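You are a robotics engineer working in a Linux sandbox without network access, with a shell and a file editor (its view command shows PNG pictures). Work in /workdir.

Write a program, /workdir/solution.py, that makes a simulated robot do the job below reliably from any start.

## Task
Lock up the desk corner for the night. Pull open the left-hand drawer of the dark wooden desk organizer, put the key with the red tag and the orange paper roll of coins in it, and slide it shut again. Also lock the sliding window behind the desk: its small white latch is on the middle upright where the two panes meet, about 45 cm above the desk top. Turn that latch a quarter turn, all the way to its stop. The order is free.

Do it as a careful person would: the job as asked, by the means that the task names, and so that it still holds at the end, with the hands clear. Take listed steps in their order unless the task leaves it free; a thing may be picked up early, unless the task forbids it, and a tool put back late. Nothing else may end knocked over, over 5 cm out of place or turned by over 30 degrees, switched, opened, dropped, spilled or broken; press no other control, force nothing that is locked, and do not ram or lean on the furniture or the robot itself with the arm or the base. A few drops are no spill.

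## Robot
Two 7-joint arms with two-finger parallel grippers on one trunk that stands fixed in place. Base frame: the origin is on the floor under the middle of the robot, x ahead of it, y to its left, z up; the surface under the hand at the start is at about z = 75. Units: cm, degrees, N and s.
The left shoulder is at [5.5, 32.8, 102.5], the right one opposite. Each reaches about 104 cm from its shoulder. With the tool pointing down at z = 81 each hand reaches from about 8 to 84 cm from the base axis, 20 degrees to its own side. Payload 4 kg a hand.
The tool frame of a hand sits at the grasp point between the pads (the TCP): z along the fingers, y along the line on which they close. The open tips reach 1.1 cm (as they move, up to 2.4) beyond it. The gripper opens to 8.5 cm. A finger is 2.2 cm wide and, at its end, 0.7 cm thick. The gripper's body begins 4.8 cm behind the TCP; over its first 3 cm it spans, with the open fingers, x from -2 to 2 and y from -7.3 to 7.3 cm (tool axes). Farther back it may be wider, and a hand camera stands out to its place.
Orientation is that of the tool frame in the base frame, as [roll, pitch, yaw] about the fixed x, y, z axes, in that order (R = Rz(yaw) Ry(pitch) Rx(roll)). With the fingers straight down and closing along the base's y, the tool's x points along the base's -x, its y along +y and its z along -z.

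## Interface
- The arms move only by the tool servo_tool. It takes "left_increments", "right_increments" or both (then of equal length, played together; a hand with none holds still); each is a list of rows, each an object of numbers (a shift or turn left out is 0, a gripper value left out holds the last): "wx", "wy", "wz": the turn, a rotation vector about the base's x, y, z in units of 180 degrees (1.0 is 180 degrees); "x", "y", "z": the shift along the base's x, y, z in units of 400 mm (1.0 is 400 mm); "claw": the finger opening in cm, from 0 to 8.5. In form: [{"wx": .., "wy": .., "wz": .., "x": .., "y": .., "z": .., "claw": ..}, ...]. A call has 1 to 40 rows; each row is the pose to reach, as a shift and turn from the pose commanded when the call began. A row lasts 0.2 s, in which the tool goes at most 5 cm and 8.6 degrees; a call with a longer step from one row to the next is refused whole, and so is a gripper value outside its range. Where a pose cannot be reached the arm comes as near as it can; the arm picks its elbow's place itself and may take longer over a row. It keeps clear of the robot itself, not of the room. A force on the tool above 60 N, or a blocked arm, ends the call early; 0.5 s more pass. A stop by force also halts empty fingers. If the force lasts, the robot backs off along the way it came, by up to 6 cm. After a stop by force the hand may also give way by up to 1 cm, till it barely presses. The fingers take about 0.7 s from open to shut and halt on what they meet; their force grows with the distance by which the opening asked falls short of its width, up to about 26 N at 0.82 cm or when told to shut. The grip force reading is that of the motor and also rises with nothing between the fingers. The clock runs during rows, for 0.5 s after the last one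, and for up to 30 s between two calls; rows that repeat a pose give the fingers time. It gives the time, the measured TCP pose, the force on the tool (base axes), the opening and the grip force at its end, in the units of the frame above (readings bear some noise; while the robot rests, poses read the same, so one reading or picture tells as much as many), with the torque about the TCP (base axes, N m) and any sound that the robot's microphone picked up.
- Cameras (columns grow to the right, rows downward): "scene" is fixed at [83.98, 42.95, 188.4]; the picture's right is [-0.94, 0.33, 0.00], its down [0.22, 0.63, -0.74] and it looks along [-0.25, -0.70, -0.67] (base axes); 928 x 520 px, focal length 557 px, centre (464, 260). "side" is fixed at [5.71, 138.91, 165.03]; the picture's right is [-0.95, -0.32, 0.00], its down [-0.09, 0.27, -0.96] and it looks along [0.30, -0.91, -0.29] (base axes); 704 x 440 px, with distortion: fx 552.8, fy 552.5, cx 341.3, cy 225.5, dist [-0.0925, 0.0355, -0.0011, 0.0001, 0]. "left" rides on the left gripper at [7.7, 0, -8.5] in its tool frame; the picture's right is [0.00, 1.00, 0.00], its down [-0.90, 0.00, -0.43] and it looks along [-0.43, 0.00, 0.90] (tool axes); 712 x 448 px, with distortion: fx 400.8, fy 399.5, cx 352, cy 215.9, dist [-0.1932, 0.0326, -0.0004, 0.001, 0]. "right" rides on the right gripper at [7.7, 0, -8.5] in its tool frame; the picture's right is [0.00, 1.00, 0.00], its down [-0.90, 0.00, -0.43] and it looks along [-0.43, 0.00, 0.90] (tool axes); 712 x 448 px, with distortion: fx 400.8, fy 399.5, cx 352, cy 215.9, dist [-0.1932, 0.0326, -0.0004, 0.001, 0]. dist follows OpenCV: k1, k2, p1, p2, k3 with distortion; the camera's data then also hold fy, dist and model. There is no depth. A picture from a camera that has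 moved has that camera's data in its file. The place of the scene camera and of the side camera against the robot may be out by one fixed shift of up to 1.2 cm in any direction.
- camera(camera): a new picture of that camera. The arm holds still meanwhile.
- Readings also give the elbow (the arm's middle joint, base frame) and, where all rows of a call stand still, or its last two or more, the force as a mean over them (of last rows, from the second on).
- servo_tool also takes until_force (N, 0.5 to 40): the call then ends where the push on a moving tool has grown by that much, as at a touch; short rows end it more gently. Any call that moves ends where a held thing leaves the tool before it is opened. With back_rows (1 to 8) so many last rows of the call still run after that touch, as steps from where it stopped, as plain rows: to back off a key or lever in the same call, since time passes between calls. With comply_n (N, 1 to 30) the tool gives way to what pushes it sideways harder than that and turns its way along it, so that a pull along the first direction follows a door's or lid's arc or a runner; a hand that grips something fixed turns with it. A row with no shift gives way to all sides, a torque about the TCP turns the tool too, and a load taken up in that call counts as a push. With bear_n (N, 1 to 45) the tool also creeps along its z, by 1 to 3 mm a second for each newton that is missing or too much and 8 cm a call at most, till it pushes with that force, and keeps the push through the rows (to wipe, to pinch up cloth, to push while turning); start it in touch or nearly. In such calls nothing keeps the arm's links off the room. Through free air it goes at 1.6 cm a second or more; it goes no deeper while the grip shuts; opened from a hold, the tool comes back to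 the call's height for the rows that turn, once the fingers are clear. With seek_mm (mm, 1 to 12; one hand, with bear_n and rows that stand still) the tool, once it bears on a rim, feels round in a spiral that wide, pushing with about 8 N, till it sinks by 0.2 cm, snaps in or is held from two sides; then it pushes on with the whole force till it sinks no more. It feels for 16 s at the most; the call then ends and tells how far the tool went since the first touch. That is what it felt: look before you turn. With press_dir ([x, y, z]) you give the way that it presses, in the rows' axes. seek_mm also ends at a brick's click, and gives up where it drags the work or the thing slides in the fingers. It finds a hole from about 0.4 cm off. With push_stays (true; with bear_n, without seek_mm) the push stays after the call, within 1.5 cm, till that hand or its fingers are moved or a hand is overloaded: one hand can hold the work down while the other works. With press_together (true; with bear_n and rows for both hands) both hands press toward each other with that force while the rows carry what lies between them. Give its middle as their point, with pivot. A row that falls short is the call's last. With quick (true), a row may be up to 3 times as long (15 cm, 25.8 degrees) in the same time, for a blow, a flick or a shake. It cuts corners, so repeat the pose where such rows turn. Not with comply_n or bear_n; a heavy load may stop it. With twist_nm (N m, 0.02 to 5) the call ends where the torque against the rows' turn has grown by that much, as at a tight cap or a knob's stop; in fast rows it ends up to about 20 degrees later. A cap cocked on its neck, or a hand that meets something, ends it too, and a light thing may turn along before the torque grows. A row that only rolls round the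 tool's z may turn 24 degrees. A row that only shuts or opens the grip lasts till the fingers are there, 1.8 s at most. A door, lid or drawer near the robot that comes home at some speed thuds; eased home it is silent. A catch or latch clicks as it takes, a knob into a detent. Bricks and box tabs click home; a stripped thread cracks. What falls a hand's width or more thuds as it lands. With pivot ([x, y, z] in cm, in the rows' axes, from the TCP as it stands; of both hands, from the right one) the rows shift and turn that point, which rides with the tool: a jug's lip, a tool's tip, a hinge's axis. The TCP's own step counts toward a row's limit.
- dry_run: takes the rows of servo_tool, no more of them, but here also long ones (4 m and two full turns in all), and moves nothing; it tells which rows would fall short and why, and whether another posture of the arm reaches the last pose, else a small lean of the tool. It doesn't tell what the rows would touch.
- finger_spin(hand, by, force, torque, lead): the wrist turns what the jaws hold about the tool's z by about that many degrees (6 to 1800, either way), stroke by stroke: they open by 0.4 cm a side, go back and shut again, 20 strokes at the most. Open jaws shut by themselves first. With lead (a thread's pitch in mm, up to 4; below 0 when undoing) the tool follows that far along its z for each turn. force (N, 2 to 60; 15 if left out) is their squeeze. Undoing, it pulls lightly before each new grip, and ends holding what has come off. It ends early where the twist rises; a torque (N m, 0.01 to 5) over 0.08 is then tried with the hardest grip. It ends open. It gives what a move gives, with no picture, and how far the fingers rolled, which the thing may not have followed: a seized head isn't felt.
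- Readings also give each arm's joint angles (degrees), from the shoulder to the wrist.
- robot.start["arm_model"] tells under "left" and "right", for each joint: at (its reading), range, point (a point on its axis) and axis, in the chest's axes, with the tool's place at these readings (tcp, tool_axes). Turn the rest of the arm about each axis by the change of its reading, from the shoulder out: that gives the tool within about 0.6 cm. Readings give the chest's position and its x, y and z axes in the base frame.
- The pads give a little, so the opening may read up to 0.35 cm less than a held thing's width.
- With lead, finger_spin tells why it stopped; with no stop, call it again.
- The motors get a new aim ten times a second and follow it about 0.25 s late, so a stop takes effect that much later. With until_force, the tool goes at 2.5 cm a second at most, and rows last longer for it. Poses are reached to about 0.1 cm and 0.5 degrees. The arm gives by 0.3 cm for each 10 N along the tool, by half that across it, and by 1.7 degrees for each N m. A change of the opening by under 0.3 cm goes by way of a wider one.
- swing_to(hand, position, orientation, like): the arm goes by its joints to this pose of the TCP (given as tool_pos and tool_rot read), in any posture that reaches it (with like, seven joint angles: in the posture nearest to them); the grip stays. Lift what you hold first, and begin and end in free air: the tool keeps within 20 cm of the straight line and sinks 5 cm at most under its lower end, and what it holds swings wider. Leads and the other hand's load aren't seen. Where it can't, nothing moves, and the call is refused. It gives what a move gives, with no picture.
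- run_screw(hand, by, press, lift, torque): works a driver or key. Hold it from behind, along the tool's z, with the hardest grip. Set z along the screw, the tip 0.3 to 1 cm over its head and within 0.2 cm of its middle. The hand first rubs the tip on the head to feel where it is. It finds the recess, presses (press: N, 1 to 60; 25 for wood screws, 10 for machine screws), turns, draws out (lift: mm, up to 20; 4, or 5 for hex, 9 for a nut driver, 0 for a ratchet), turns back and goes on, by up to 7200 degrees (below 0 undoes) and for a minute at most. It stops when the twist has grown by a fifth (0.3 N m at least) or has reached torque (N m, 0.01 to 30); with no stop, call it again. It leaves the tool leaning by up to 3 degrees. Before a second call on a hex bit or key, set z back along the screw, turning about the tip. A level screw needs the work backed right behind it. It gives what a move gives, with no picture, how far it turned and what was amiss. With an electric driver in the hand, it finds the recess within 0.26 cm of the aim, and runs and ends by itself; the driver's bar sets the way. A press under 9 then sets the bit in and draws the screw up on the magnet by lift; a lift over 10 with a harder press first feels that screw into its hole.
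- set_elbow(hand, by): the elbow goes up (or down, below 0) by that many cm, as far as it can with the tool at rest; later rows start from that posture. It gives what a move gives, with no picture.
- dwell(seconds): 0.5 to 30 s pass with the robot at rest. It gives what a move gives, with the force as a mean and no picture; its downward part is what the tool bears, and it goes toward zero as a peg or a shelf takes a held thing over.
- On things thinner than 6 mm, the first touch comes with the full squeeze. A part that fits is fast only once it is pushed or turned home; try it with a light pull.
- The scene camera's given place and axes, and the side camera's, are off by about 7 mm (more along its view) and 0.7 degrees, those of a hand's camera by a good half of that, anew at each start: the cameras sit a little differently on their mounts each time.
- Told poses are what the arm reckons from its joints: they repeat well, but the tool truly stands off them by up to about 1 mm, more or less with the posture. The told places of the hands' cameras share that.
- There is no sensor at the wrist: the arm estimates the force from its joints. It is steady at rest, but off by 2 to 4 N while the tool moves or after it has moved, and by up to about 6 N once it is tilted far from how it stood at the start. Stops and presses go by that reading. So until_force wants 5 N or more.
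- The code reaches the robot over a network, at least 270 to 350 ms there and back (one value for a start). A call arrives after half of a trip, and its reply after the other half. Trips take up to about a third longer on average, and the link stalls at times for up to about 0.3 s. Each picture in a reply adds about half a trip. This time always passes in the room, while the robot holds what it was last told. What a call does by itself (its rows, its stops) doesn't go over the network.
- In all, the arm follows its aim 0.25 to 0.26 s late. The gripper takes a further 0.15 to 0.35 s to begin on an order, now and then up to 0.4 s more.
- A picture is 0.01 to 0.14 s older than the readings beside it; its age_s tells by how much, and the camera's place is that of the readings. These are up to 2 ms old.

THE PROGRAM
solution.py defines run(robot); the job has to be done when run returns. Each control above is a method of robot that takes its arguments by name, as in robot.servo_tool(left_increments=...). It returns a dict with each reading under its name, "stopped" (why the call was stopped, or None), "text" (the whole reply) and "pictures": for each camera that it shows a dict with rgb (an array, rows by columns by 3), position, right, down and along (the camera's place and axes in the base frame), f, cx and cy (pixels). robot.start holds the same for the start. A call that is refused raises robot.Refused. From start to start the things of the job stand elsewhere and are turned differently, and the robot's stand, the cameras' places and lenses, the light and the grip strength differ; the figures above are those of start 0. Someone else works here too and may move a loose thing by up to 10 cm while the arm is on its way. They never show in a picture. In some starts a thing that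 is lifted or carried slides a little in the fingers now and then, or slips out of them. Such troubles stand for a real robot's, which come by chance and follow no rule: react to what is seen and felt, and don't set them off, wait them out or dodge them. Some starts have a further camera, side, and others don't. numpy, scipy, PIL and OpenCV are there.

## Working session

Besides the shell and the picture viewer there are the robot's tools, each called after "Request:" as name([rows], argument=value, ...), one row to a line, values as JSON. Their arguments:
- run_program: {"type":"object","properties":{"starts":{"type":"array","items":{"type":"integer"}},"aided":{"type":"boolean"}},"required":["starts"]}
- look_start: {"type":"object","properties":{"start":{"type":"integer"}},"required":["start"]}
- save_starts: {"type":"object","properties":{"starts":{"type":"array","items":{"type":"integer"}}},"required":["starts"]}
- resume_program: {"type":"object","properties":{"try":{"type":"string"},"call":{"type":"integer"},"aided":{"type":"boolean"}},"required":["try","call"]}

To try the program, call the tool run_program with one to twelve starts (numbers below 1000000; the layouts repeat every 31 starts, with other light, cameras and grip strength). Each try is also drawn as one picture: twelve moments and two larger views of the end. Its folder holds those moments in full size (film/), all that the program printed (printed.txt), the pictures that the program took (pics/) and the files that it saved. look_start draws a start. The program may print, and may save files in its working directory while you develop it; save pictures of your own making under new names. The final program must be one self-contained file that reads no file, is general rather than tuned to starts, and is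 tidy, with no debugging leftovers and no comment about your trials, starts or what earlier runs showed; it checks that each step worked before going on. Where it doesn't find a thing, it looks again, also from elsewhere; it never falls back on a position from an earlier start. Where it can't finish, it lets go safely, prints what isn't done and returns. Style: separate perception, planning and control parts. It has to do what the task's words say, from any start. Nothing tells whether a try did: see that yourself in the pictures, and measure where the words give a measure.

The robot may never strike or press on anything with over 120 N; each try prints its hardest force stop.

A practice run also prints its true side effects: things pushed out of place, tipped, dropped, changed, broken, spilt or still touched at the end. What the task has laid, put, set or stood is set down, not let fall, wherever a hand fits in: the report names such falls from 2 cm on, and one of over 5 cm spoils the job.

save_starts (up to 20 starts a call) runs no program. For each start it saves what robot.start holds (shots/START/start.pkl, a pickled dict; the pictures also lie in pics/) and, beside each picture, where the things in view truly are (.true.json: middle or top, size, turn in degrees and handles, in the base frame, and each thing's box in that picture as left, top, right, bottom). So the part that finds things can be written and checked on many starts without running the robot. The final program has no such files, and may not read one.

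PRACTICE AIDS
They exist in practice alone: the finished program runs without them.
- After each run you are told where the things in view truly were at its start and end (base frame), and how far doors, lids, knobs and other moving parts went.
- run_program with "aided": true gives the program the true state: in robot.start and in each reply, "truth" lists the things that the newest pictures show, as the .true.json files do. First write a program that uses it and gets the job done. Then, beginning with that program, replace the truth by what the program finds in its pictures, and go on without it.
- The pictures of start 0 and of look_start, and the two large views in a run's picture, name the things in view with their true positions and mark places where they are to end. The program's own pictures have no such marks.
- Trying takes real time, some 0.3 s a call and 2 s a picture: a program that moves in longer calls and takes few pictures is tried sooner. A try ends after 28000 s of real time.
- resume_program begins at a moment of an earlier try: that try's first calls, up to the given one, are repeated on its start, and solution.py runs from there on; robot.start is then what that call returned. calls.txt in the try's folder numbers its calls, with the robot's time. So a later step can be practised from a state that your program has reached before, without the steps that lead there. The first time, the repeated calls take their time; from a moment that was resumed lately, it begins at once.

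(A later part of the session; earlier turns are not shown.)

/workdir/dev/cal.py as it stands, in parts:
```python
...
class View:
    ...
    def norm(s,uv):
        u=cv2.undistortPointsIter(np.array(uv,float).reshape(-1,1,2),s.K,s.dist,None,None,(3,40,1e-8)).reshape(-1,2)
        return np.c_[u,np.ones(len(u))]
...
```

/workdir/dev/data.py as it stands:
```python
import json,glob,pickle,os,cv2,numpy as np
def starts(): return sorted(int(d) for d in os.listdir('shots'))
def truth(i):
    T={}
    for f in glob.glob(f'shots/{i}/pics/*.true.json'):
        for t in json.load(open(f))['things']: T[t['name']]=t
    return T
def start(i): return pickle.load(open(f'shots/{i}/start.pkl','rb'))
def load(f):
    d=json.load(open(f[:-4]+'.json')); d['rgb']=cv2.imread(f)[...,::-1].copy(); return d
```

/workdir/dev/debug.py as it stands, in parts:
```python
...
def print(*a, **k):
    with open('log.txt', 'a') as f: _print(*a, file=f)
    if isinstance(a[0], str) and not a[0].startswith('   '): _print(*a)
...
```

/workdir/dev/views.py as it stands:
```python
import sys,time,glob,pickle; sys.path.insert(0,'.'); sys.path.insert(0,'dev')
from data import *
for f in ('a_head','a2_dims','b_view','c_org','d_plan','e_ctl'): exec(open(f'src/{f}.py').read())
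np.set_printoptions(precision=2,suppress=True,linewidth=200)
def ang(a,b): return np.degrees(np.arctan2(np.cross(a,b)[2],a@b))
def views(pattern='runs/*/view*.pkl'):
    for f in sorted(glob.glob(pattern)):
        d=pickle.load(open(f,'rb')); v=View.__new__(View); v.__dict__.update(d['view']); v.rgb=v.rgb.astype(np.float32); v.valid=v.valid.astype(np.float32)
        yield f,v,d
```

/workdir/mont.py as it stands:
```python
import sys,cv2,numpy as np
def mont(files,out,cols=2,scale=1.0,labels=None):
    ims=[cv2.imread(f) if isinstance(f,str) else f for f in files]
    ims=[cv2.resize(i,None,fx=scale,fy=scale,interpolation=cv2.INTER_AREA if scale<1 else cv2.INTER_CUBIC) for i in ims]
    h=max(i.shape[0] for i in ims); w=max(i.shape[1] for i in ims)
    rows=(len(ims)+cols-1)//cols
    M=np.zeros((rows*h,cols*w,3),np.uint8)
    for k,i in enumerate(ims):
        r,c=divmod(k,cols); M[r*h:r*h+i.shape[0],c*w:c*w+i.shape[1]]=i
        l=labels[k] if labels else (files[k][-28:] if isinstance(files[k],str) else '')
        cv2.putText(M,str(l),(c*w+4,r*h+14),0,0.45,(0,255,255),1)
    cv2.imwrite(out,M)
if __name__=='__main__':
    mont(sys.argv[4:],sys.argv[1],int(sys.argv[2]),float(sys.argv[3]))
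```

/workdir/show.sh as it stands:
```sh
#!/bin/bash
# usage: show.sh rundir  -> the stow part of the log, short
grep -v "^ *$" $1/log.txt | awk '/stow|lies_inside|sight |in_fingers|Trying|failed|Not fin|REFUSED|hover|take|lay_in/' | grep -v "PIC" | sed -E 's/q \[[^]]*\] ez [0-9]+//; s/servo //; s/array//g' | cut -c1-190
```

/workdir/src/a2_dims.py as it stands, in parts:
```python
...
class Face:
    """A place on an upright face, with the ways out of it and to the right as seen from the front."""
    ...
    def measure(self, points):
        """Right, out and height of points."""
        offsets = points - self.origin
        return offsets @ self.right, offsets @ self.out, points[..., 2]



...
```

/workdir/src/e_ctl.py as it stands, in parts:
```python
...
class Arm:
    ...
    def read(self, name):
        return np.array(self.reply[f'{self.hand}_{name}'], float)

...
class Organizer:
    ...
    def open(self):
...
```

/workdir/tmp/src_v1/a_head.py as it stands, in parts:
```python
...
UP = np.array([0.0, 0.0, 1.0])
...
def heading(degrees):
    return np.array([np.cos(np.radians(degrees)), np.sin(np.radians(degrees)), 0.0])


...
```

Request:
run_program(starts=[8,9,10,11,12,13], aided=true)

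```text
start 8: the program ran to its end; ended at 239 s after 111 calls; force stops 0; side effects: none; picture: runs/018_start8/film.png
truly, at the start (base frame, cm): stamp drawer middle [67.5, -21.1, 78.2], slid to 0.0 (shut 0.0, open 11.0); ignition key middle [75.0, -15.5, 84.4], turned -45.0 degrees; coin roll middle [67.2, -26.7, 85.2], turned -161.0 degrees; window latch middle [86.4, -77.6, 121.9], turned to 90.0 degrees (shut 0.0, open 90.0); glasses case lid middle [48.1, -37.8, 87.0], turned to -0.0 degrees (shut 0.0, open 100.0); glasses case middle [48.1, -37.8, 85.0], turned -133.0 degrees; knitted hat middle [53.8, -54.0, 87.6]; clip drawer middle [45.7, -41.8, 78.2], slid to 0.0 (shut 0.0, open 11.0); desk organizer middle [58.8, -33.8, 79.8], turned -137.0 degrees; pencil middle [39.6, -64.4, 85.3], turned -128.0 degrees; pen middle [37.0, -66.3, 84.9], turned -152.0 degrees; pen middle [38.1, -67.3, 85.0], turned -91.0 degrees; pencil cup middle [38.4, -65.5, 82.9], turned -135.0 degrees
truly, at the end (base frame, cm): stamp drawer middle [67.5, -21.1, 78.2], slid to 0.0 (shut 0.0, open 11.0); ignition key middle [73.6, -18.0, 77.0], turned -138.0 degrees; coin roll middle [65.7, -24.2, 77.8], turned -46.0 degrees; window latch middle [85.6, -78.4, 121.0], turned to -0.0 degrees (shut 0.0, open 90.0); berry box rear flap middle [94.5, -46.7, 107.6], turned to -0.0 degrees (shut -88.0, open 175.0); tall carton wall-side flap middle [50.7, -76.6, 101.0], turned to 2.0 degrees (shut -88.0, open 175.0); tied cable bundle middle [83.6, -43.5, 98.9], turned -83.0 degrees; floppy disk middle [61.6, -76.8, 91.4], turned -141.0 degrees; tall carton rear flap middle [50.6, -87.4, 101.0], turned to 3.0 degrees (shut -88.0, open 175.0); sliding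 window middle [105.9, -61.0, 143.9], slid to -0.0 (shut 0.0, open 45.0); diskette stand middle [61.7, -76.9, 89.5], turned -141.0 degrees; berry box middle [87.7, -39.6, 97.8], turned -136.0 degrees; knitted hat middle [53.8, -54.0, 87.6]; tall carton front flap middle [39.6, -76.4, 96.0], turned to 172.0 degrees (shut -88.0, open 175.0); old modem middle [92.3, -35.0, 97.4], turned -131.0 degrees
truly, parts that move: stamp drawer slides from 0 (shut) to 110 (open) mm: 0 at the start, 0 to 108.3 on the way, 0 at the end; window latch turns from 0 (shut) to 90 (open) degrees: 90 at the start, -0 to 90 on the way, -0 at the end; glasses case lid turns from 0 (shut) to 100 (open) degrees: -0 at the start, -0 to -0 on the way, -0 at the end; clip drawer slides from 0 (shut) to 110 (open) mm: 0 at the start, 0 to 0 on the way, 0 at the end; writing board slides from 0 (shut) to 300 (open) mm: 0 at the start, 0 to 0 on the way, 0 at the end; berry box wall-side flap turns from -88 (shut) to 175 (open) degrees: 22 at the start, 22 to 22 on the way, 22 at the end; berry box rear flap turns from -88 (shut) to 175 (open) degrees: -0 at the start, -0 to -0 on the way, -0 at the end; sliding window slides from 0 (shut) to 450 (open) mm: 0 at the start, 0 to 0 on the way, -0 at the end
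Trying again: the fingers did not come down beside the key.
Trying again: the fingers did not come down beside the key.
The key and the coins are in the shut drawer, and the window is locked.

start 9: the program ran to its end; ended at 224 s after 95 calls; force stops 0; side effects: none; picture: runs/018_start9/film.png
truly, at the start (base frame, cm): stamp drawer middle [67.5, -21.1, 78.2], slid to 0.0 (shut 0.0, open 11.0); ignition key middle [75.0, -15.5, 84.4], turned -45.0 degrees; coin roll middle [64.4, -21.8, 85.2], turned 71.0 degrees; window latch middle [86.4, -77.6, 121.9], turned to 90.0 degrees (shut 0.0, open 90.0); glasses case lid middle [48.1, -37.8, 87.0], turned to -0.0 degrees (shut 0.0, open 100.0); glasses case middle [48.1, -37.8, 85.0], turned -133.0 degrees; knitted hat middle [53.8, -54.0, 87.6]; clip drawer middle [45.7, -41.8, 78.2], slid to 0.0 (shut 0.0, open 11.0); desk organizer middle [58.8, -33.8, 79.8], turned -137.0 degrees; pencil middle [39.6, -64.4, 85.3], turned -128.0 degrees; pen middle [37.0, -66.3, 84.9], turned -152.0 degrees; pen middle [38.1, -67.3, 85.0], turned -91.0 degrees; pencil cup middle [38.4, -65.5, 82.9], turned -135.0 degrees
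truly, at the end (base frame, cm): stamp drawer middle [67.5, -21.1, 78.2], slid to 0.0 (shut 0.0, open 11.0); ignition key middle [73.7, -18.2, 77.0], turned -136.0 degrees; coin roll middle [66.1, -23.3, 77.8], turned 134.0 degrees; window latch middle [85.6, -78.4, 121.0], turned to -0.0 degrees (shut 0.0, open 90.0); tall carton wall-side flap middle [50.7, -76.6, 101.0], turned to 2.0 degrees (shut -88.0, open 175.0); berry box rear flap middle [94.5, -46.7, 107.6], turned to -0.0 degrees (shut -88.0, open 175.0); tied cable bundle middle [83.6, -43.5, 98.9], turned -83.0 degrees; floppy disk middle [61.6, -76.8, 91.4], turned -141.0 degrees; tall carton rear flap middle [50.6, -87.4, 101.0], turned to 3.0 degrees (shut -88.0, open 175.0); diskette stand middle [61.7, -76.9, 89.5], turned -141.0 degrees; sliding window middle [105.9, -61.0, 143.9], slid to -0.0 (shut 0.0, open 45.0); berry box middle [87.7, -39.6, 97.8], turned -136.0 degrees; knitted hat middle [53.8, -54.0, 87.6]; tall carton front flap middle [39.6, -76.4, 96.0], turned to 172.0 degrees (shut -88.0, open 175.0); old modem middle [92.3, -35.0, 97.4], turned -131.0 degrees
truly, parts that move: stamp drawer slides from 0 (shut) to 110 (open) mm: 0 at the start, 0 to 108.7 on the way, 0 at the end; window latch turns from 0 (shut) to 90 (open) degrees: 90 at the start, -0 to 90 on the way, -0 at the end; glasses case lid turns from 0 (shut) to 100 (open) degrees: -0 at the start, -0 to -0 on the way, -0 at the end; clip drawer slides from 0 (shut) to 110 (open) mm: 0 at the start, 0 to 0 on the way, 0 at the end; writing board slides from 0 (shut) to 300 (open) mm: 0 at the start, 0 to 0 on the way, 0 at the end; berry box wall-side flap turns from -88 (shut) to 175 (open) degrees: 22 at the start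, 22 to 22 on the way, 22 at the end; berry box rear flap turns from -88 (shut) to 175 (open) degrees: -0 at the start, -0 to -0 on the way, -0 at the end; sliding window slides from 0 (shut) to 450 (open) mm: 0 at the start, 0 to 0 on the way, -0 at the end
The key and the coins are in the shut drawer, and the window is locked.

start 10: the program ran to its end; ended at 191 s after 97 calls; force stops 0; side effects: none; picture: runs/018_start10/film.png
truly, at the start (base frame, cm): stamp drawer middle [60.4, -28.2, 78.2], slid to 0.0 (shut 0.0, open 11.0); ignition key middle [68.0, -22.6, 84.4], turned -45.0 degrees; coin roll middle [49.9, -34.2, 85.2], turned 94.0 degrees; window latch middle [79.3, -84.6, 121.9], turned to 90.0 degrees (shut 0.0, open 90.0); glasses case lid middle [41.0, -44.8, 87.0], turned to -0.0 degrees (shut 0.0, open 100.0); glasses case middle [41.0, -44.8, 85.0], turned -133.0 degrees; desk organizer middle [51.8, -40.9, 79.8], turned -137.0 degrees; clip drawer middle [38.7, -48.9, 78.2], slid to 0.0 (shut 0.0, open 11.0); knitted hat middle [46.7, -61.1, 87.6]; stuffed tote bag middle [60.1, 53.0, 93.9], turned -135.0 degrees
truly, at the end (base frame, cm): stamp drawer middle [60.4, -28.2, 78.2], slid to 0.0 (shut 0.0, open 11.0); ignition key middle [63.9, -27.0, 77.0], turned 43.0 degrees; coin roll middle [56.0, -33.1, 77.8], turned 134.0 degrees; window latch middle [78.5, -85.4, 121.0], turned to -0.0 degrees (shut 0.0, open 90.0); tall carton wall-side flap middle [43.6, -83.6, 101.0], turned to 2.0 degrees (shut -88.0, open 175.0); berry box rear flap middle [87.5, -53.8, 107.6], turned to -0.0 degrees (shut -88.0, open 175.0); tied cable bundle middle [76.6, -50.6, 98.9], turned -83.0 degrees; floppy disk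 middle [54.5, -83.9, 91.4], turned -141.0 degrees; tall carton rear flap middle [43.5, -94.4, 101.0], turned to 3.0 degrees (shut -88.0, open 175.0); diskette stand middle [54.6, -84.0, 89.5], turned -141.0 degrees; stuffed tote bag middle [60.1, 53.0, 93.9], turned -135.0 degrees; sliding window middle [98.9, -68.1, 143.9], slid to 0.0 (shut 0.0, open 45.0); berry box middle [80.6, -46.7, 97.8], turned -136.0 degrees; knitted hat middle [46.7, -61.1, 87.6]; tall carton front flap middle [32.6, -83.5, 96.0], turned to 172.0 degrees (shut -88.0, open 175.0); old modem middle [85.2, -42.1, 97.4], turned -131.0 degrees
truly, parts that move: stamp drawer slides from 0 (shut) to 110 (open) mm: 0 at the start, 0 to 108.3 on the way, 0 at the end; window latch turns from 0 (shut) to 90 (open) degrees: 90 at the start, -0 to 90 on the way, -0 at the end; glasses case lid turns from 0 (shut) to 100 (open) degrees: -0 at the start, -0 to -0 on the way, -0 at the end; clip drawer slides from 0 (shut) to 110 (open) mm: 0 at the start, 0 to 0 on the way, 0 at the end; writing board slides from 0 (shut) to 300 (open) mm: 0 at the start, 0 to 0 on the way, 0 at the end; berry box wall-side flap turns from -88 (shut) to 175 (open) degrees: 22 at the start, 22 to 22 on the way, 22 at the end; berry box rear flap turns from -88 (shut) to 175 (open) degrees: -0 at the start, -0 to -0 on the way, -0 at the end; sliding window slides from 0 (shut) to 450 (open) mm: 0 at the start, 0 to 0 on the way, 0 at the end
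The key and the coins are in the shut drawer, and the window is locked.

start 11: the program ran to its end; ended at 211 s after 96 calls; force stops 0; side effects: none; picture: runs/018_start11/film.png
truly, at the start (base frame, cm): stamp drawer middle [67.5, -21.1, 78.2], slid to 0.0 (shut 0.0, open 11.0); ignition key middle [75.0, -15.5, 84.4], turned -45.0 degrees; coin roll middle [62.2, -28.6, 85.2], turned 36.0 degrees; window latch middle [86.4, -77.6, 121.9], turned to 90.0 degrees (shut 0.0, open 90.0); glasses case lid middle [48.1, -37.8, 87.0], turned to -0.0 degrees (shut 0.0, open 100.0); glasses case middle [48.1, -37.8, 85.0], turned -133.0 degrees; knitted hat middle [53.8, -54.0, 87.6]; clip drawer middle [45.7, -41.8, 78.2], slid to 0.0 (shut 0.0, open 11.0); desk organizer middle [58.8, -33.8, 79.8], turned -137.0 degrees; pencil middle [39.6, -64.4, 85.3], turned -128.0 degrees; pen middle [37.0, -66.3, 84.9], turned -152.0 degrees; pen middle [38.1, -67.3, 85.0], turned -91.0 degrees; pencil cup middle [38.4, -65.5, 82.9], turned -135.0 degrees
truly, at the end (base frame, cm): stamp drawer middle [67.5, -21.1, 78.2], slid to 0.0 (shut 0.0, open 11.0); ignition key middle [73.3, -18.0, 77.0], turned -140.0 degrees; coin roll middle [63.2, -26.4, 77.8], turned 133.0 degrees; window latch middle [85.6, -78.4, 121.0], turned to -0.0 degrees (shut 0.0, open 90.0); berry box rear flap middle [94.5, -46.7, 107.6], turned to -0.0 degrees (shut -88.0, open 175.0); tall carton wall-side flap middle [50.7, -76.6, 101.0], turned to 2.0 degrees (shut -88.0, open 175.0); tied cable bundle middle [83.6, -43.5, 98.9], turned -83.0 degrees; floppy disk middle [61.6, -76.8, 91.4], turned -141.0 degrees; sliding window middle [105.9, -61.0, 143.9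], slid to -0.0 (shut 0.0, open 45.0); tall carton rear flap middle [50.6, -87.4, 101.0], turned to 3.0 degrees (shut -88.0, open 175.0); berry box middle [87.7, -39.6, 97.8], turned -136.0 degrees; diskette stand middle [61.7, -76.9, 89.5], turned -141.0 degrees; knitted hat middle [53.8, -54.0, 87.6]; old modem middle [92.3, -35.0, 97.4], turned -131.0 degrees
truly, parts that move: stamp drawer slides from 0 (shut) to 110 (open) mm: 0 at the start, 0 to 108.7 on the way, 0 at the end; window latch turns from 0 (shut) to 90 (open) degrees: 90 at the start, -0 to 90 on the way, -0 at the end; glasses case lid turns from 0 (shut) to 100 (open) degrees: -0 at the start, -0 to -0 on the way, -0 at the end; clip drawer slides from 0 (shut) to 110 (open) mm: 0 at the start, 0 to 0 on the way, 0 at the end; writing board slides from 0 (shut) to 300 (open) mm: 0 at the start, 0 to 0 on the way, 0 at the end; berry box wall-side flap turns from -88 (shut) to 175 (open) degrees: 22 at the start, 22 to 22 on the way, 22 at the end; berry box rear flap turns from -88 (shut) to 175 (open) degrees: -0 at the start, -0 to -0 on the way, -0 at the end; sliding window slides from 0 (shut) to 450 (open) mm: 0 at the start, 0 to 0 on the way, -0 at the end
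The key and the coins are in the shut drawer, and the window is locked.

start 12: the program ran to its end; ended at 206 s after 97 calls; force stops 0; side effects: none; picture: runs/018_start12/film.png
truly, at the start (base frame, cm): stamp drawer middle [67.5, -21.1, 78.2], slid to 0.0 (shut 0.0, open 11.0); ignition key middle [75.0, -15.5, 84.4], turned -45.0 degrees; coin roll middle [62.9, -22.2, 85.2], turned 77.0 degrees; window latch middle [86.4, -77.6, 121.9], turned to 90.0 degrees (shut 0.0, open 90.0); glasses case lid middle [48.1, -37.8, 87.0], turned to -0.0 degrees (shut 0.0, open 100.0); glasses case middle [48.1, -37.8, 85.0], turned -133.0 degrees; knitted hat middle [53.8, -54.0, 87.6]; clip drawer middle [45.7, -41.8, 78.2], slid to 0.0 (shut 0.0, open 11.0); desk organizer middle [58.8, -33.8, 79.8], turned -137.0 degrees; pencil middle [39.6, -64.4, 85.3], turned -128.0 degrees; pen middle [37.0, -66.3, 84.9], turned -152.0 degrees; pen middle [38.1, -67.3, 85.0], turned -91.0 degrees; pencil cup middle [38.4, -65.5, 82.9], turned -135.0 degrees
truly, at the end (base frame, cm): stamp drawer middle [67.5, -21.1, 78.2], slid to -0.0 (shut 0.0, open 11.0); ignition key middle [73.7, -18.1, 77.0], turned -135.0 degrees; coin roll middle [65.7, -24.0, 77.8], turned 133.0 degrees; window latch middle [85.6, -78.4, 121.0], turned to -0.0 degrees (shut 0.0, open 90.0); tall carton wall-side flap middle [50.7, -76.6, 101.0], turned to 2.0 degrees (shut -88.0, open 175.0); berry box rear flap middle [94.5, -46.7, 107.6], turned to -0.0 degrees (shut -88.0, open 175.0); tied cable bundle middle [83.6, -43.5, 98.9], turned -83.0 degrees; floppy disk middle [61.6, -76.8, 91.4], turned -141.0 degrees; tall carton rear flap middle [50.6, -87.4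, 101.0], turned to 3.0 degrees (shut -88.0, open 175.0); sliding window middle [105.9, -61.0, 143.9], slid to 0.0 (shut 0.0, open 45.0); diskette stand middle [61.7, -76.9, 89.5], turned -141.0 degrees; berry box middle [87.7, -39.6, 97.8], turned -136.0 degrees; knitted hat middle [53.8, -54.0, 87.6]; tall carton front flap middle [39.6, -76.4, 96.0], turned to 172.0 degrees (shut -88.0, open 175.0); old modem middle [92.3, -35.0, 97.4], turned -131.0 degrees
truly, parts that move: stamp drawer slides from 0 (shut) to 110 (open) mm: 0 at the start, 0 to 108.9 on the way, -0 at the end; window latch turns from 0 (shut) to 90 (open) degrees: 90 at the start, -0 to 90 on the way, -0 at the end; glasses case lid turns from 0 (shut) to 100 (open) degrees: -0 at the start, -0 to -0 on the way, -0 at the end; clip drawer slides from 0 (shut) to 110 (open) mm: 0 at the start, 0 to 0 on the way, 0 at the end; writing board slides from 0 (shut) to 300 (open) mm: 0 at the start, 0 to 0 on the way, 0 at the end; berry box wall-side flap turns from -88 (shut) to 175 (open) degrees: 22 at the start, 22 to 22 on the way, 22 at the end; berry box rear flap turns from -88 (shut) to 175 (open) degrees: -0 at the start, -0 to -0 on the way, -0 at the end; sliding window slides from 0 (shut) to 450 (open) mm: 0 at the start, 0 to 0 on the way, 0 at the end
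The key and the coins are in the shut drawer, and the window is locked.

start 13: the program ran to its end; ended at 189 s after 95 calls; force stops 0; side effects: none; picture: runs/018_start13/film.png
truly, at the start (base frame, cm): stamp drawer middle [60.4, -28.2, 78.2], slid to 0.0 (shut 0.0, open 11.0); ignition key middle [68.0, -22.6, 84.4], turned -45.0 degrees; coin roll middle [59.2, -29.8, 85.2], turned -149.0 degrees; window latch middle [79.3, -84.6, 121.9], turned to 90.0 degrees (shut 0.0, open 90.0); glasses case lid middle [41.0, -44.8, 87.0], turned to -0.0 degrees (shut 0.0, open 100.0); glasses case middle [41.0, -44.8, 85.0], turned -133.0 degrees; desk organizer middle [51.8, -40.9, 79.8], turned -137.0 degrees; clip drawer middle [38.7, -48.9, 78.2], slid to 0.0 (shut 0.0, open 11.0); knitted hat middle [46.7, -61.1, 87.6]; stuffed tote bag middle [60.1, 53.0, 93.9], turned -135.0 degrees
truly, at the end (base frame, cm): stamp drawer middle [60.4, -28.2, 78.2], slid to 0.0 (shut 0.0, open 11.0); ignition key middle [66.2, -24.9, 77.0], turned 45.0 degrees; coin roll middle [59.4, -30.2, 77.8], turned -46.0 degrees; window latch middle [78.5, -85.4, 121.0], turned to -0.0 degrees (shut 0.0, open 90.0); tall carton wall-side flap middle [43.6, -83.6, 101.0], turned to 2.0 degrees (shut -88.0, open 175.0); berry box rear flap middle [87.5, -53.8, 107.6], turned to -0.0 degrees (shut -88.0, open 175.0); tied cable bundle middle [76.6, -50.6, 98.9], turned -83.0 degrees; floppy disk middle [54.5, -83.9, 91.4], turned -141.0 degrees; tall carton rear flap middle [43.5, -94.4, 101.0], turned to 3.0 degrees (shut -88.0, open 175.0); diskette stand middle [54.6, -84.0, 89.5], turned -141.0 degrees; sliding window middle [98.9, -68.1, 143.9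], slid to 0.01 (shut 0.0, open 45.0); stuffed tote bag middle [60.1, 53.0, 93.9], turned -135.0 degrees; berry box middle [80.6, -46.7, 97.8], turned -136.0 degrees; knitted hat middle [46.7, -61.1, 87.6]; tall carton front flap middle [32.6, -83.5, 96.0], turned to 172.0 degrees (shut -88.0, open 175.0); old modem middle [85.2, -42.1, 97.4], turned -131.0 degrees
truly, parts that move: stamp drawer slides from 0 (shut) to 110 (open) mm: 0 at the start, 0 to 108.5 on the way, 0 at the end; window latch turns from 0 (shut) to 90 (open) degrees: 90 at the start, -0 to 90 on the way, -0 at the end; glasses case lid turns from 0 (shut) to 100 (open) degrees: -0 at the start, -0 to -0 on the way, -0 at the end; clip drawer slides from 0 (shut) to 110 (open) mm: 0 at the start, 0 to 0 on the way, 0 at the end; berry box wall-side flap turns from -88 (shut) to 175 (open) degrees: 22 at the start, 22 to 22 on the way, 22 at the end; berry box rear flap turns from -88 (shut) to 175 (open) degrees: -0 at the start, -0 to -0 on the way, -0 at the end; sliding window slides from 0 (shut) to 450 (open) mm: 0 at the start, 0 to 0.1 on the way, 0.1 at the end; tall carton wall-side flap turns from -88 (shut) to 175 (open) degrees: 2 at the start, 2 to 2 on the way, 2 at the end
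The key and the coins are in the shut drawer, and the window is locked.
```

```bash
cd /workdir; ./show.sh runs/018_start8 | sed -n 18,60p | cut -c1-170; cat > dev/moves.py <<'EOF'
exec(open('dev/views.py').read())
import os
for run in sorted(glob.glob(sys.argv[1])):
    last={}; out=''
    for f in sorted(glob.glob(run+'/view*.pkl')):
        d=pickle.load(open(f,'rb')); T=d['truth']
        if 'stamp drawer' not in T: continue
        dr=T['stamp drawer']; F=Face(np.array(dr['handles'][0])-dr['now']*np.array(dr['axis']),dr['axis'])
        for n in ('coin roll','ignition key'):
            if n not in T: continue
            c=np.array(F.measure(np.array(T[n]['centre'])))
            if n in last and np.linalg.norm(c-last[n])>1 and not d['held'] and last[n][2]>80 and c[2]>80: out+=f' | {n} {last[n]} -> {c} at {f[-7:-4]}'
            last[n]=c
    print(run,out)
EOF
python3 dev/moves.py 'runs/01[78]*'
```

```text
33 stow/lay_in/grip t71 r [ 3.51  3.58 79.37] w 3.63 F [0.0, 0.4, -0.6]  
34 stow/lay_in/go t73 r [ 3.49  3.69 93.19] w 3.63 F [0.6, -0.5, -1.0]  
35 stow/lies_inside/go t75 r [  3.05  -0.39 102.8 ] w 8.53 F [-0.1, -0.6, -0.6]  
    sight the roll of coins (([ 3.63,  3.5 , 77.82]), -90.11) | true (([ 3.41,  3.28, 77.8 ]), 90.5, 23)
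    sight the key (([-9.92, -7.2 , 84.4 ]), 1.5) | true (([-9.32, -7.57, 84.4 ]), 1.5, 0)
37 stow/lies_inside/go t77 r [  2.91  -0.5  102.95] w 8.53 F [-0.9, 1.4, 1.0]  
    sight the roll of coins (([ 3.61,  3.51, 77.82]), -89.88) | true (([ 3.41,  3.28, 77.8 ]), 90.5, 23)
    sight the key (([-9.86, -7.27, 84.4 ]), 2.5) | true (([-9.32, -7.57, 84.4 ]), 1.5, 0)
39 stow/hover/go t81 r [-9.25 -7.34 91.46] w 8.53 F [0.2, 0.5, -1.0]  
    sight the roll of coins None | true (([ 3.41,  3.28, 77.8 ]), 90.5, 23)
    sight the key (([-10.14,  -7.52,  84.4 ]), 2.5) | true (([-9.32, -7.57, 84.4 ]), 1.5, 0)
41 stow/take/go t84 r [-9.64 -7.62 89.78] w 4.41 F [-0.3, 0.6, 0.8]  
42 stow/take/feel t88 r [-9.59 -7.51 86.39] w 4.41 F [-1.2, 1.1, 5.2]  
Trying again: the fingers did not come down beside the key.
43 stow/let_go t92 r [-9.54 -7.56 92.53] w 4.41 F [-0.1, 0.7, -0.3]  
44 stow/lies_inside/go t96 r [  2.89  -0.47 102.81] w 8.53 F [0.2, 1.6, -1.0]  
    sight the roll of coins (([ 3.61,  3.49, 77.82]), -90.14) | true (([ 3.41,  3.28, 77.8 ]), 90.5, 23)
    sight the key (([-9.93, -7.19, 84.4 ]), 2.5) | true (([-9.32, -7.57, 84.4 ]), 1.5, 0)
46 stow/hover/go t100 r [-9.34 -7.16 91.55] w 8.53 F [-2.8, 1.5, 2.3]  
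    sight the roll of coins None | true (([ 3.41,  3.28, 77.8 ]), 90.5, 23)
    sight the key (([-10.15,  -7.53,  84.4 ]), 1.5) | true (([-9.32, -7.57, 84.4 ]), 1.5, 0)
48 stow/take/go t102 r [-9.63 -7.62 89.74] w 4.41 F [-1.3, 1.8, 1.0]  
49 stow/take/feel t107 r [-9.61 -7.57 86.39] w 4.43 F [-1.1, 1.7, 4.6]  
Trying again: the fingers did not come down beside the key.
50 stow/let_go t111 r [-9.54 -7.57 92.5 ] w 4.41 F [-0.3, 2.6, -2.2]  
51 stow/lies_inside/go t114 r [  2.97  -0.44 102.81] w 8.53 F [-0.6, 1.7, 0.8]  
    sight the roll of coins (([ 3.64,  3.52, 77.82]), -89.83) | true (([ 3.41,  3.28, 77.8 ]), 90.5, 23)
    sight the key (([-9.89, -7.2 , 84.4 ]), 2.5) | true (([-9.32, -7.57, 84.4 ]), 1.5, 0)
53 stow/hover/go t118 r [-9.36 -7.26 91.6 ] w 8.53 F [-0.5, 1.8, -0.1]  
    sight the roll of coins None | true (([ 3.41,  3.28, 77.8 ]), 90.5, 23)
    sight the key (([-10.17,  -7.56,  84.4 ]), 2.5) | true (([-9.32, -7.57, 84.4 ]), 1.5, 0)
55 stow/take/go t120 r [-9.54 -7.61 89.67] w 4.41 F [0.2, 0.5, -0.4]  
56 stow/take/feel t125 r [-9.68 -7.59 86.4 ] w 4.41 F [-1.4, 0.6, 0.8]  stopped in row 20 (right hand): TOUCH
57 stow/take t126 r [-9.67 -7.6  86.73] w 4.41 F [-0.9, -0.5, -0.6]  
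58 stow/take/grip t128 r [-9.66 -7.59 86.7 ] w 2.69 F [-1.0, -0.4, -0.4]  
    in_fingers -0.00652256471339868 | true (([-0.87, -0.02,  2.15]), 0)
60 stow/lay_in/trace t130 r [-6.01 -4.01 87.23] w 2.69 F [-0.2, 2.0, 0.8]  
    in_fingers -0.08932510762402748 | true (([-0.93,  0.07,  2.17]), 0)
62 stow/lay_in/trace t134 r [-5.97  3.93 82.79] w 2.69 F [-1.9, 1.2, -0.4]  
63 stow/lay_in/feel t137 r [-6.16  3.22 82.84] w 2.69 F [0.8, 3.1, 0.4]  
64 stow/lay_in/feel t141 r [-6.48  1.98 82.55] w 2.69 F [-0.6, 0.9, 0.5]  
65 stow/lay_in/feel t145 r [-6.58  1.94 79.32] w 2.69 F [-0.6, -0.4, -0.2]  stopped in row 17 (right hand): TOUCH
66 stow/lay_in/grip t146 r [-6.57  1.95 79.31] w 4.07 F [-0.8, -0.8, -0.9]  
runs/017_start2 
runs/017_start5 
runs/017_start6 
runs/017_start7  | ignition key [-9.36 -7.46 84.4 ] -> [ -4.06 -10.3   84.4 ] at 040
runs/018_start10  | ignition key [-9.29 -7.48 84.4 ] -> [-3.19 -4.47 84.4 ] at 040
runs/018_start11 
runs/018_start12 
runs/018_start13 
runs/018_start8 
runs/018_start9 
```

```bash
cd /workdir && cat > tmp/g.py <<'EOF'
exec(open('dev/views.py').read())
fs=sorted(glob.glob('runs/018_start8/view*.pkl')); T=pickle.load(open(fs[-1],'rb'))['truth']
dr=T['stamp drawer']; F=Face(np.array(dr['handles'][0])-dr['now']*np.array(dr['axis']),dr['axis'])
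for n,t in T.items():
    c=np.array(F.measure(np.array(t['centre'])))
    if -40<c[0]<50 and -45<c[1]<10:
        line=f"{n:28} {c}"
        if 'size' in t:
            a=heading(t['yaw']); b=np.cross(UP,a); P=np.array([np.array(t['centre'])+i*a*t['size'][0]/2+j*b*t['size'][1]/2 for i in (-1,1) for j in (-1,1)])
            r,o,_=F.measure(P); line+=f" size {t['size']} r {r.min():.1f}..{r.max():.1f} n {o.min():.1f}..{o.max():.1f} z {t['foot_top_z']}"
        if 'corners' in t: line+=str(np.array(F.measure(np.array(t['corners']))).T.round(1).tolist())+str(t['top_z'])
        if 'pivot' in t: line+=f" pivot {np.array(F.measure(np.array(t['pivot'])))} now {t['now']} handle {np.array(F.measure(np.array(t['handles'][0])))}"
        print(line)
EOF
python3 tmp/g.py; python3 mont.py tmp/m1.png 2 1.0 runs/018_start8/pics/000_scene.png runs/018_start8/pics/004_right.png; ls runs/018_start8/pics | head -12; ls runs/018_start8/film
```

```text
stamp drawer                 [-0.04 -6.51 78.2 ]
ignition key                 [-6.6  -8.44 77.  ] size [2.9, 10.0, 0.8] r -8.2..-5.0 n -13.5..-3.4 z [76.6, 77.4]
coin roll                    [ 3.4  -7.52 77.8 ] size [7.0, 2.5, 2.5] r 2.1..4.7 n -11.0..-4.0 z [76.1, 79.4]
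glasses case lid             [25.53 -5.32 87.  ] pivot [25.3  -8.42 86.  ] now -0.0 handle [25.62 -2.21 86.6 ]
glasses case                 [25.53 -5.32 85.  ] size [16.5, 6.2, 2.0] r 17.1..34.0 n -8.9..-1.7 z [84.0, 86.0]
knitted hat                  [ 32.51 -21.01  87.6 ][[21.2, -27.0, 87.2], [20.2, -17.4, 87.7], [43.5, -14.9, 87.8], [44.6, -24.5, 87.3]]93.1
clip drawer                  [30.02 -6.58 78.2 ]
desk organizer               [15.   -9.76 79.8 ] size [63.5, 19.0, 9.7] r -16.8..46.8 n -19.5..-0.0 z [75.0, 84.7]
pencil                       [ 49.98 -18.81  85.3 ] size [0.8, 0.7, 15.1] r 49.5..50.4 n -19.2..-18.4 z [78.3, 92.3]
berry box                    [ -2.01 -33.83  97.8 ] size [25.5, 20.0, 15.0] r -14.9..10.8 n -44.0..-23.7 z [90.3, 105.3]
tied cable bundle            [  3.64 -33.85  98.9 ] size [14.9, 4.5, 16.5] r -2.6..9.9 n -41.2..-26.5 z [90.7, 107.2]
plastic document sleeve      [ -2.52 -34.31  90.1 ] size [29.0, 23.5, 0.3] r -17.9..12.9 n -47.2..-21.4 z [90.0, 90.3]
old modem                    [ -8.52 -33.64  97.4 ] size [9.0, 13.0, 13.5] r -13.6..-3.4 n -40.6..-26.7 z [90.7, 104.2]
shipping carton              [ -4.81 -35.23  82.5 ] size [31.5, 24.0, 15.0] r -20.9..11.3 n -47.7..-22.8 z [75.0, 90.0]
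diskette box                 [ 30.75 -25.98  79.4 ] size [30.0, 11.5, 8.8] r 15.6..45.9 n -32.1..-19.8 z [75.0, 83.8]
writing board                [ 35.95 -19.69  67.4 ]
stamp booklet                [-9.54 -9.71 76.6 ][[-12.0, -14.2, 76.6], [-12.0, -5.2, 76.6], [-7.1, -5.2, 76.6], [-7.0, -14.2, 76.6]]76.6
berry box wall-side flap     [-16.23 -33.64 109.3 ] pivot [-14.6  -33.61 105.3 ] now 22.0 handle [-17.78 -33.6  113.2 ]
berry box rear flap          [ -2.08 -43.66 107.6 ] pivot [ -2.08 -43.66 105.3 ] now -0.0 handle [ -2.08 -43.66 109.8 ]
floppy disk                  [ 42.51 -42.93  91.4 ] size [9.0, 9.4, 0.3] r 37.7..47.4 n -48.0..-37.9 z [86.8, 95.9]
diskette stand               [ 42.5  -43.07  89.5 ] size [10.0, 6.0, 7.0] r 37.3..47.7 n -46.4..-39.7 z [86.0, 93.0]
card box                     [ 42.18 -44.34  80.5 ] size [11.5, 13.0, 11.0] r 36.3..48.1 n -51.0..-37.7 z [75.0, 86.0]
000_left.json
000_left.png
000_right.json
000_right.png
000_scene.json
000_scene.png
000_side.json
000_side.png
004_right.json
004_right.png
006_right.json
006_right.png
00_0s.png
01_21s.png
02_34s.png
03_55s.png
04_69s.png
05_88s.png
06_102s.png
07_125s.png
08_145s.png
09_177s.png
10_206s.png
11_239s.png
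```

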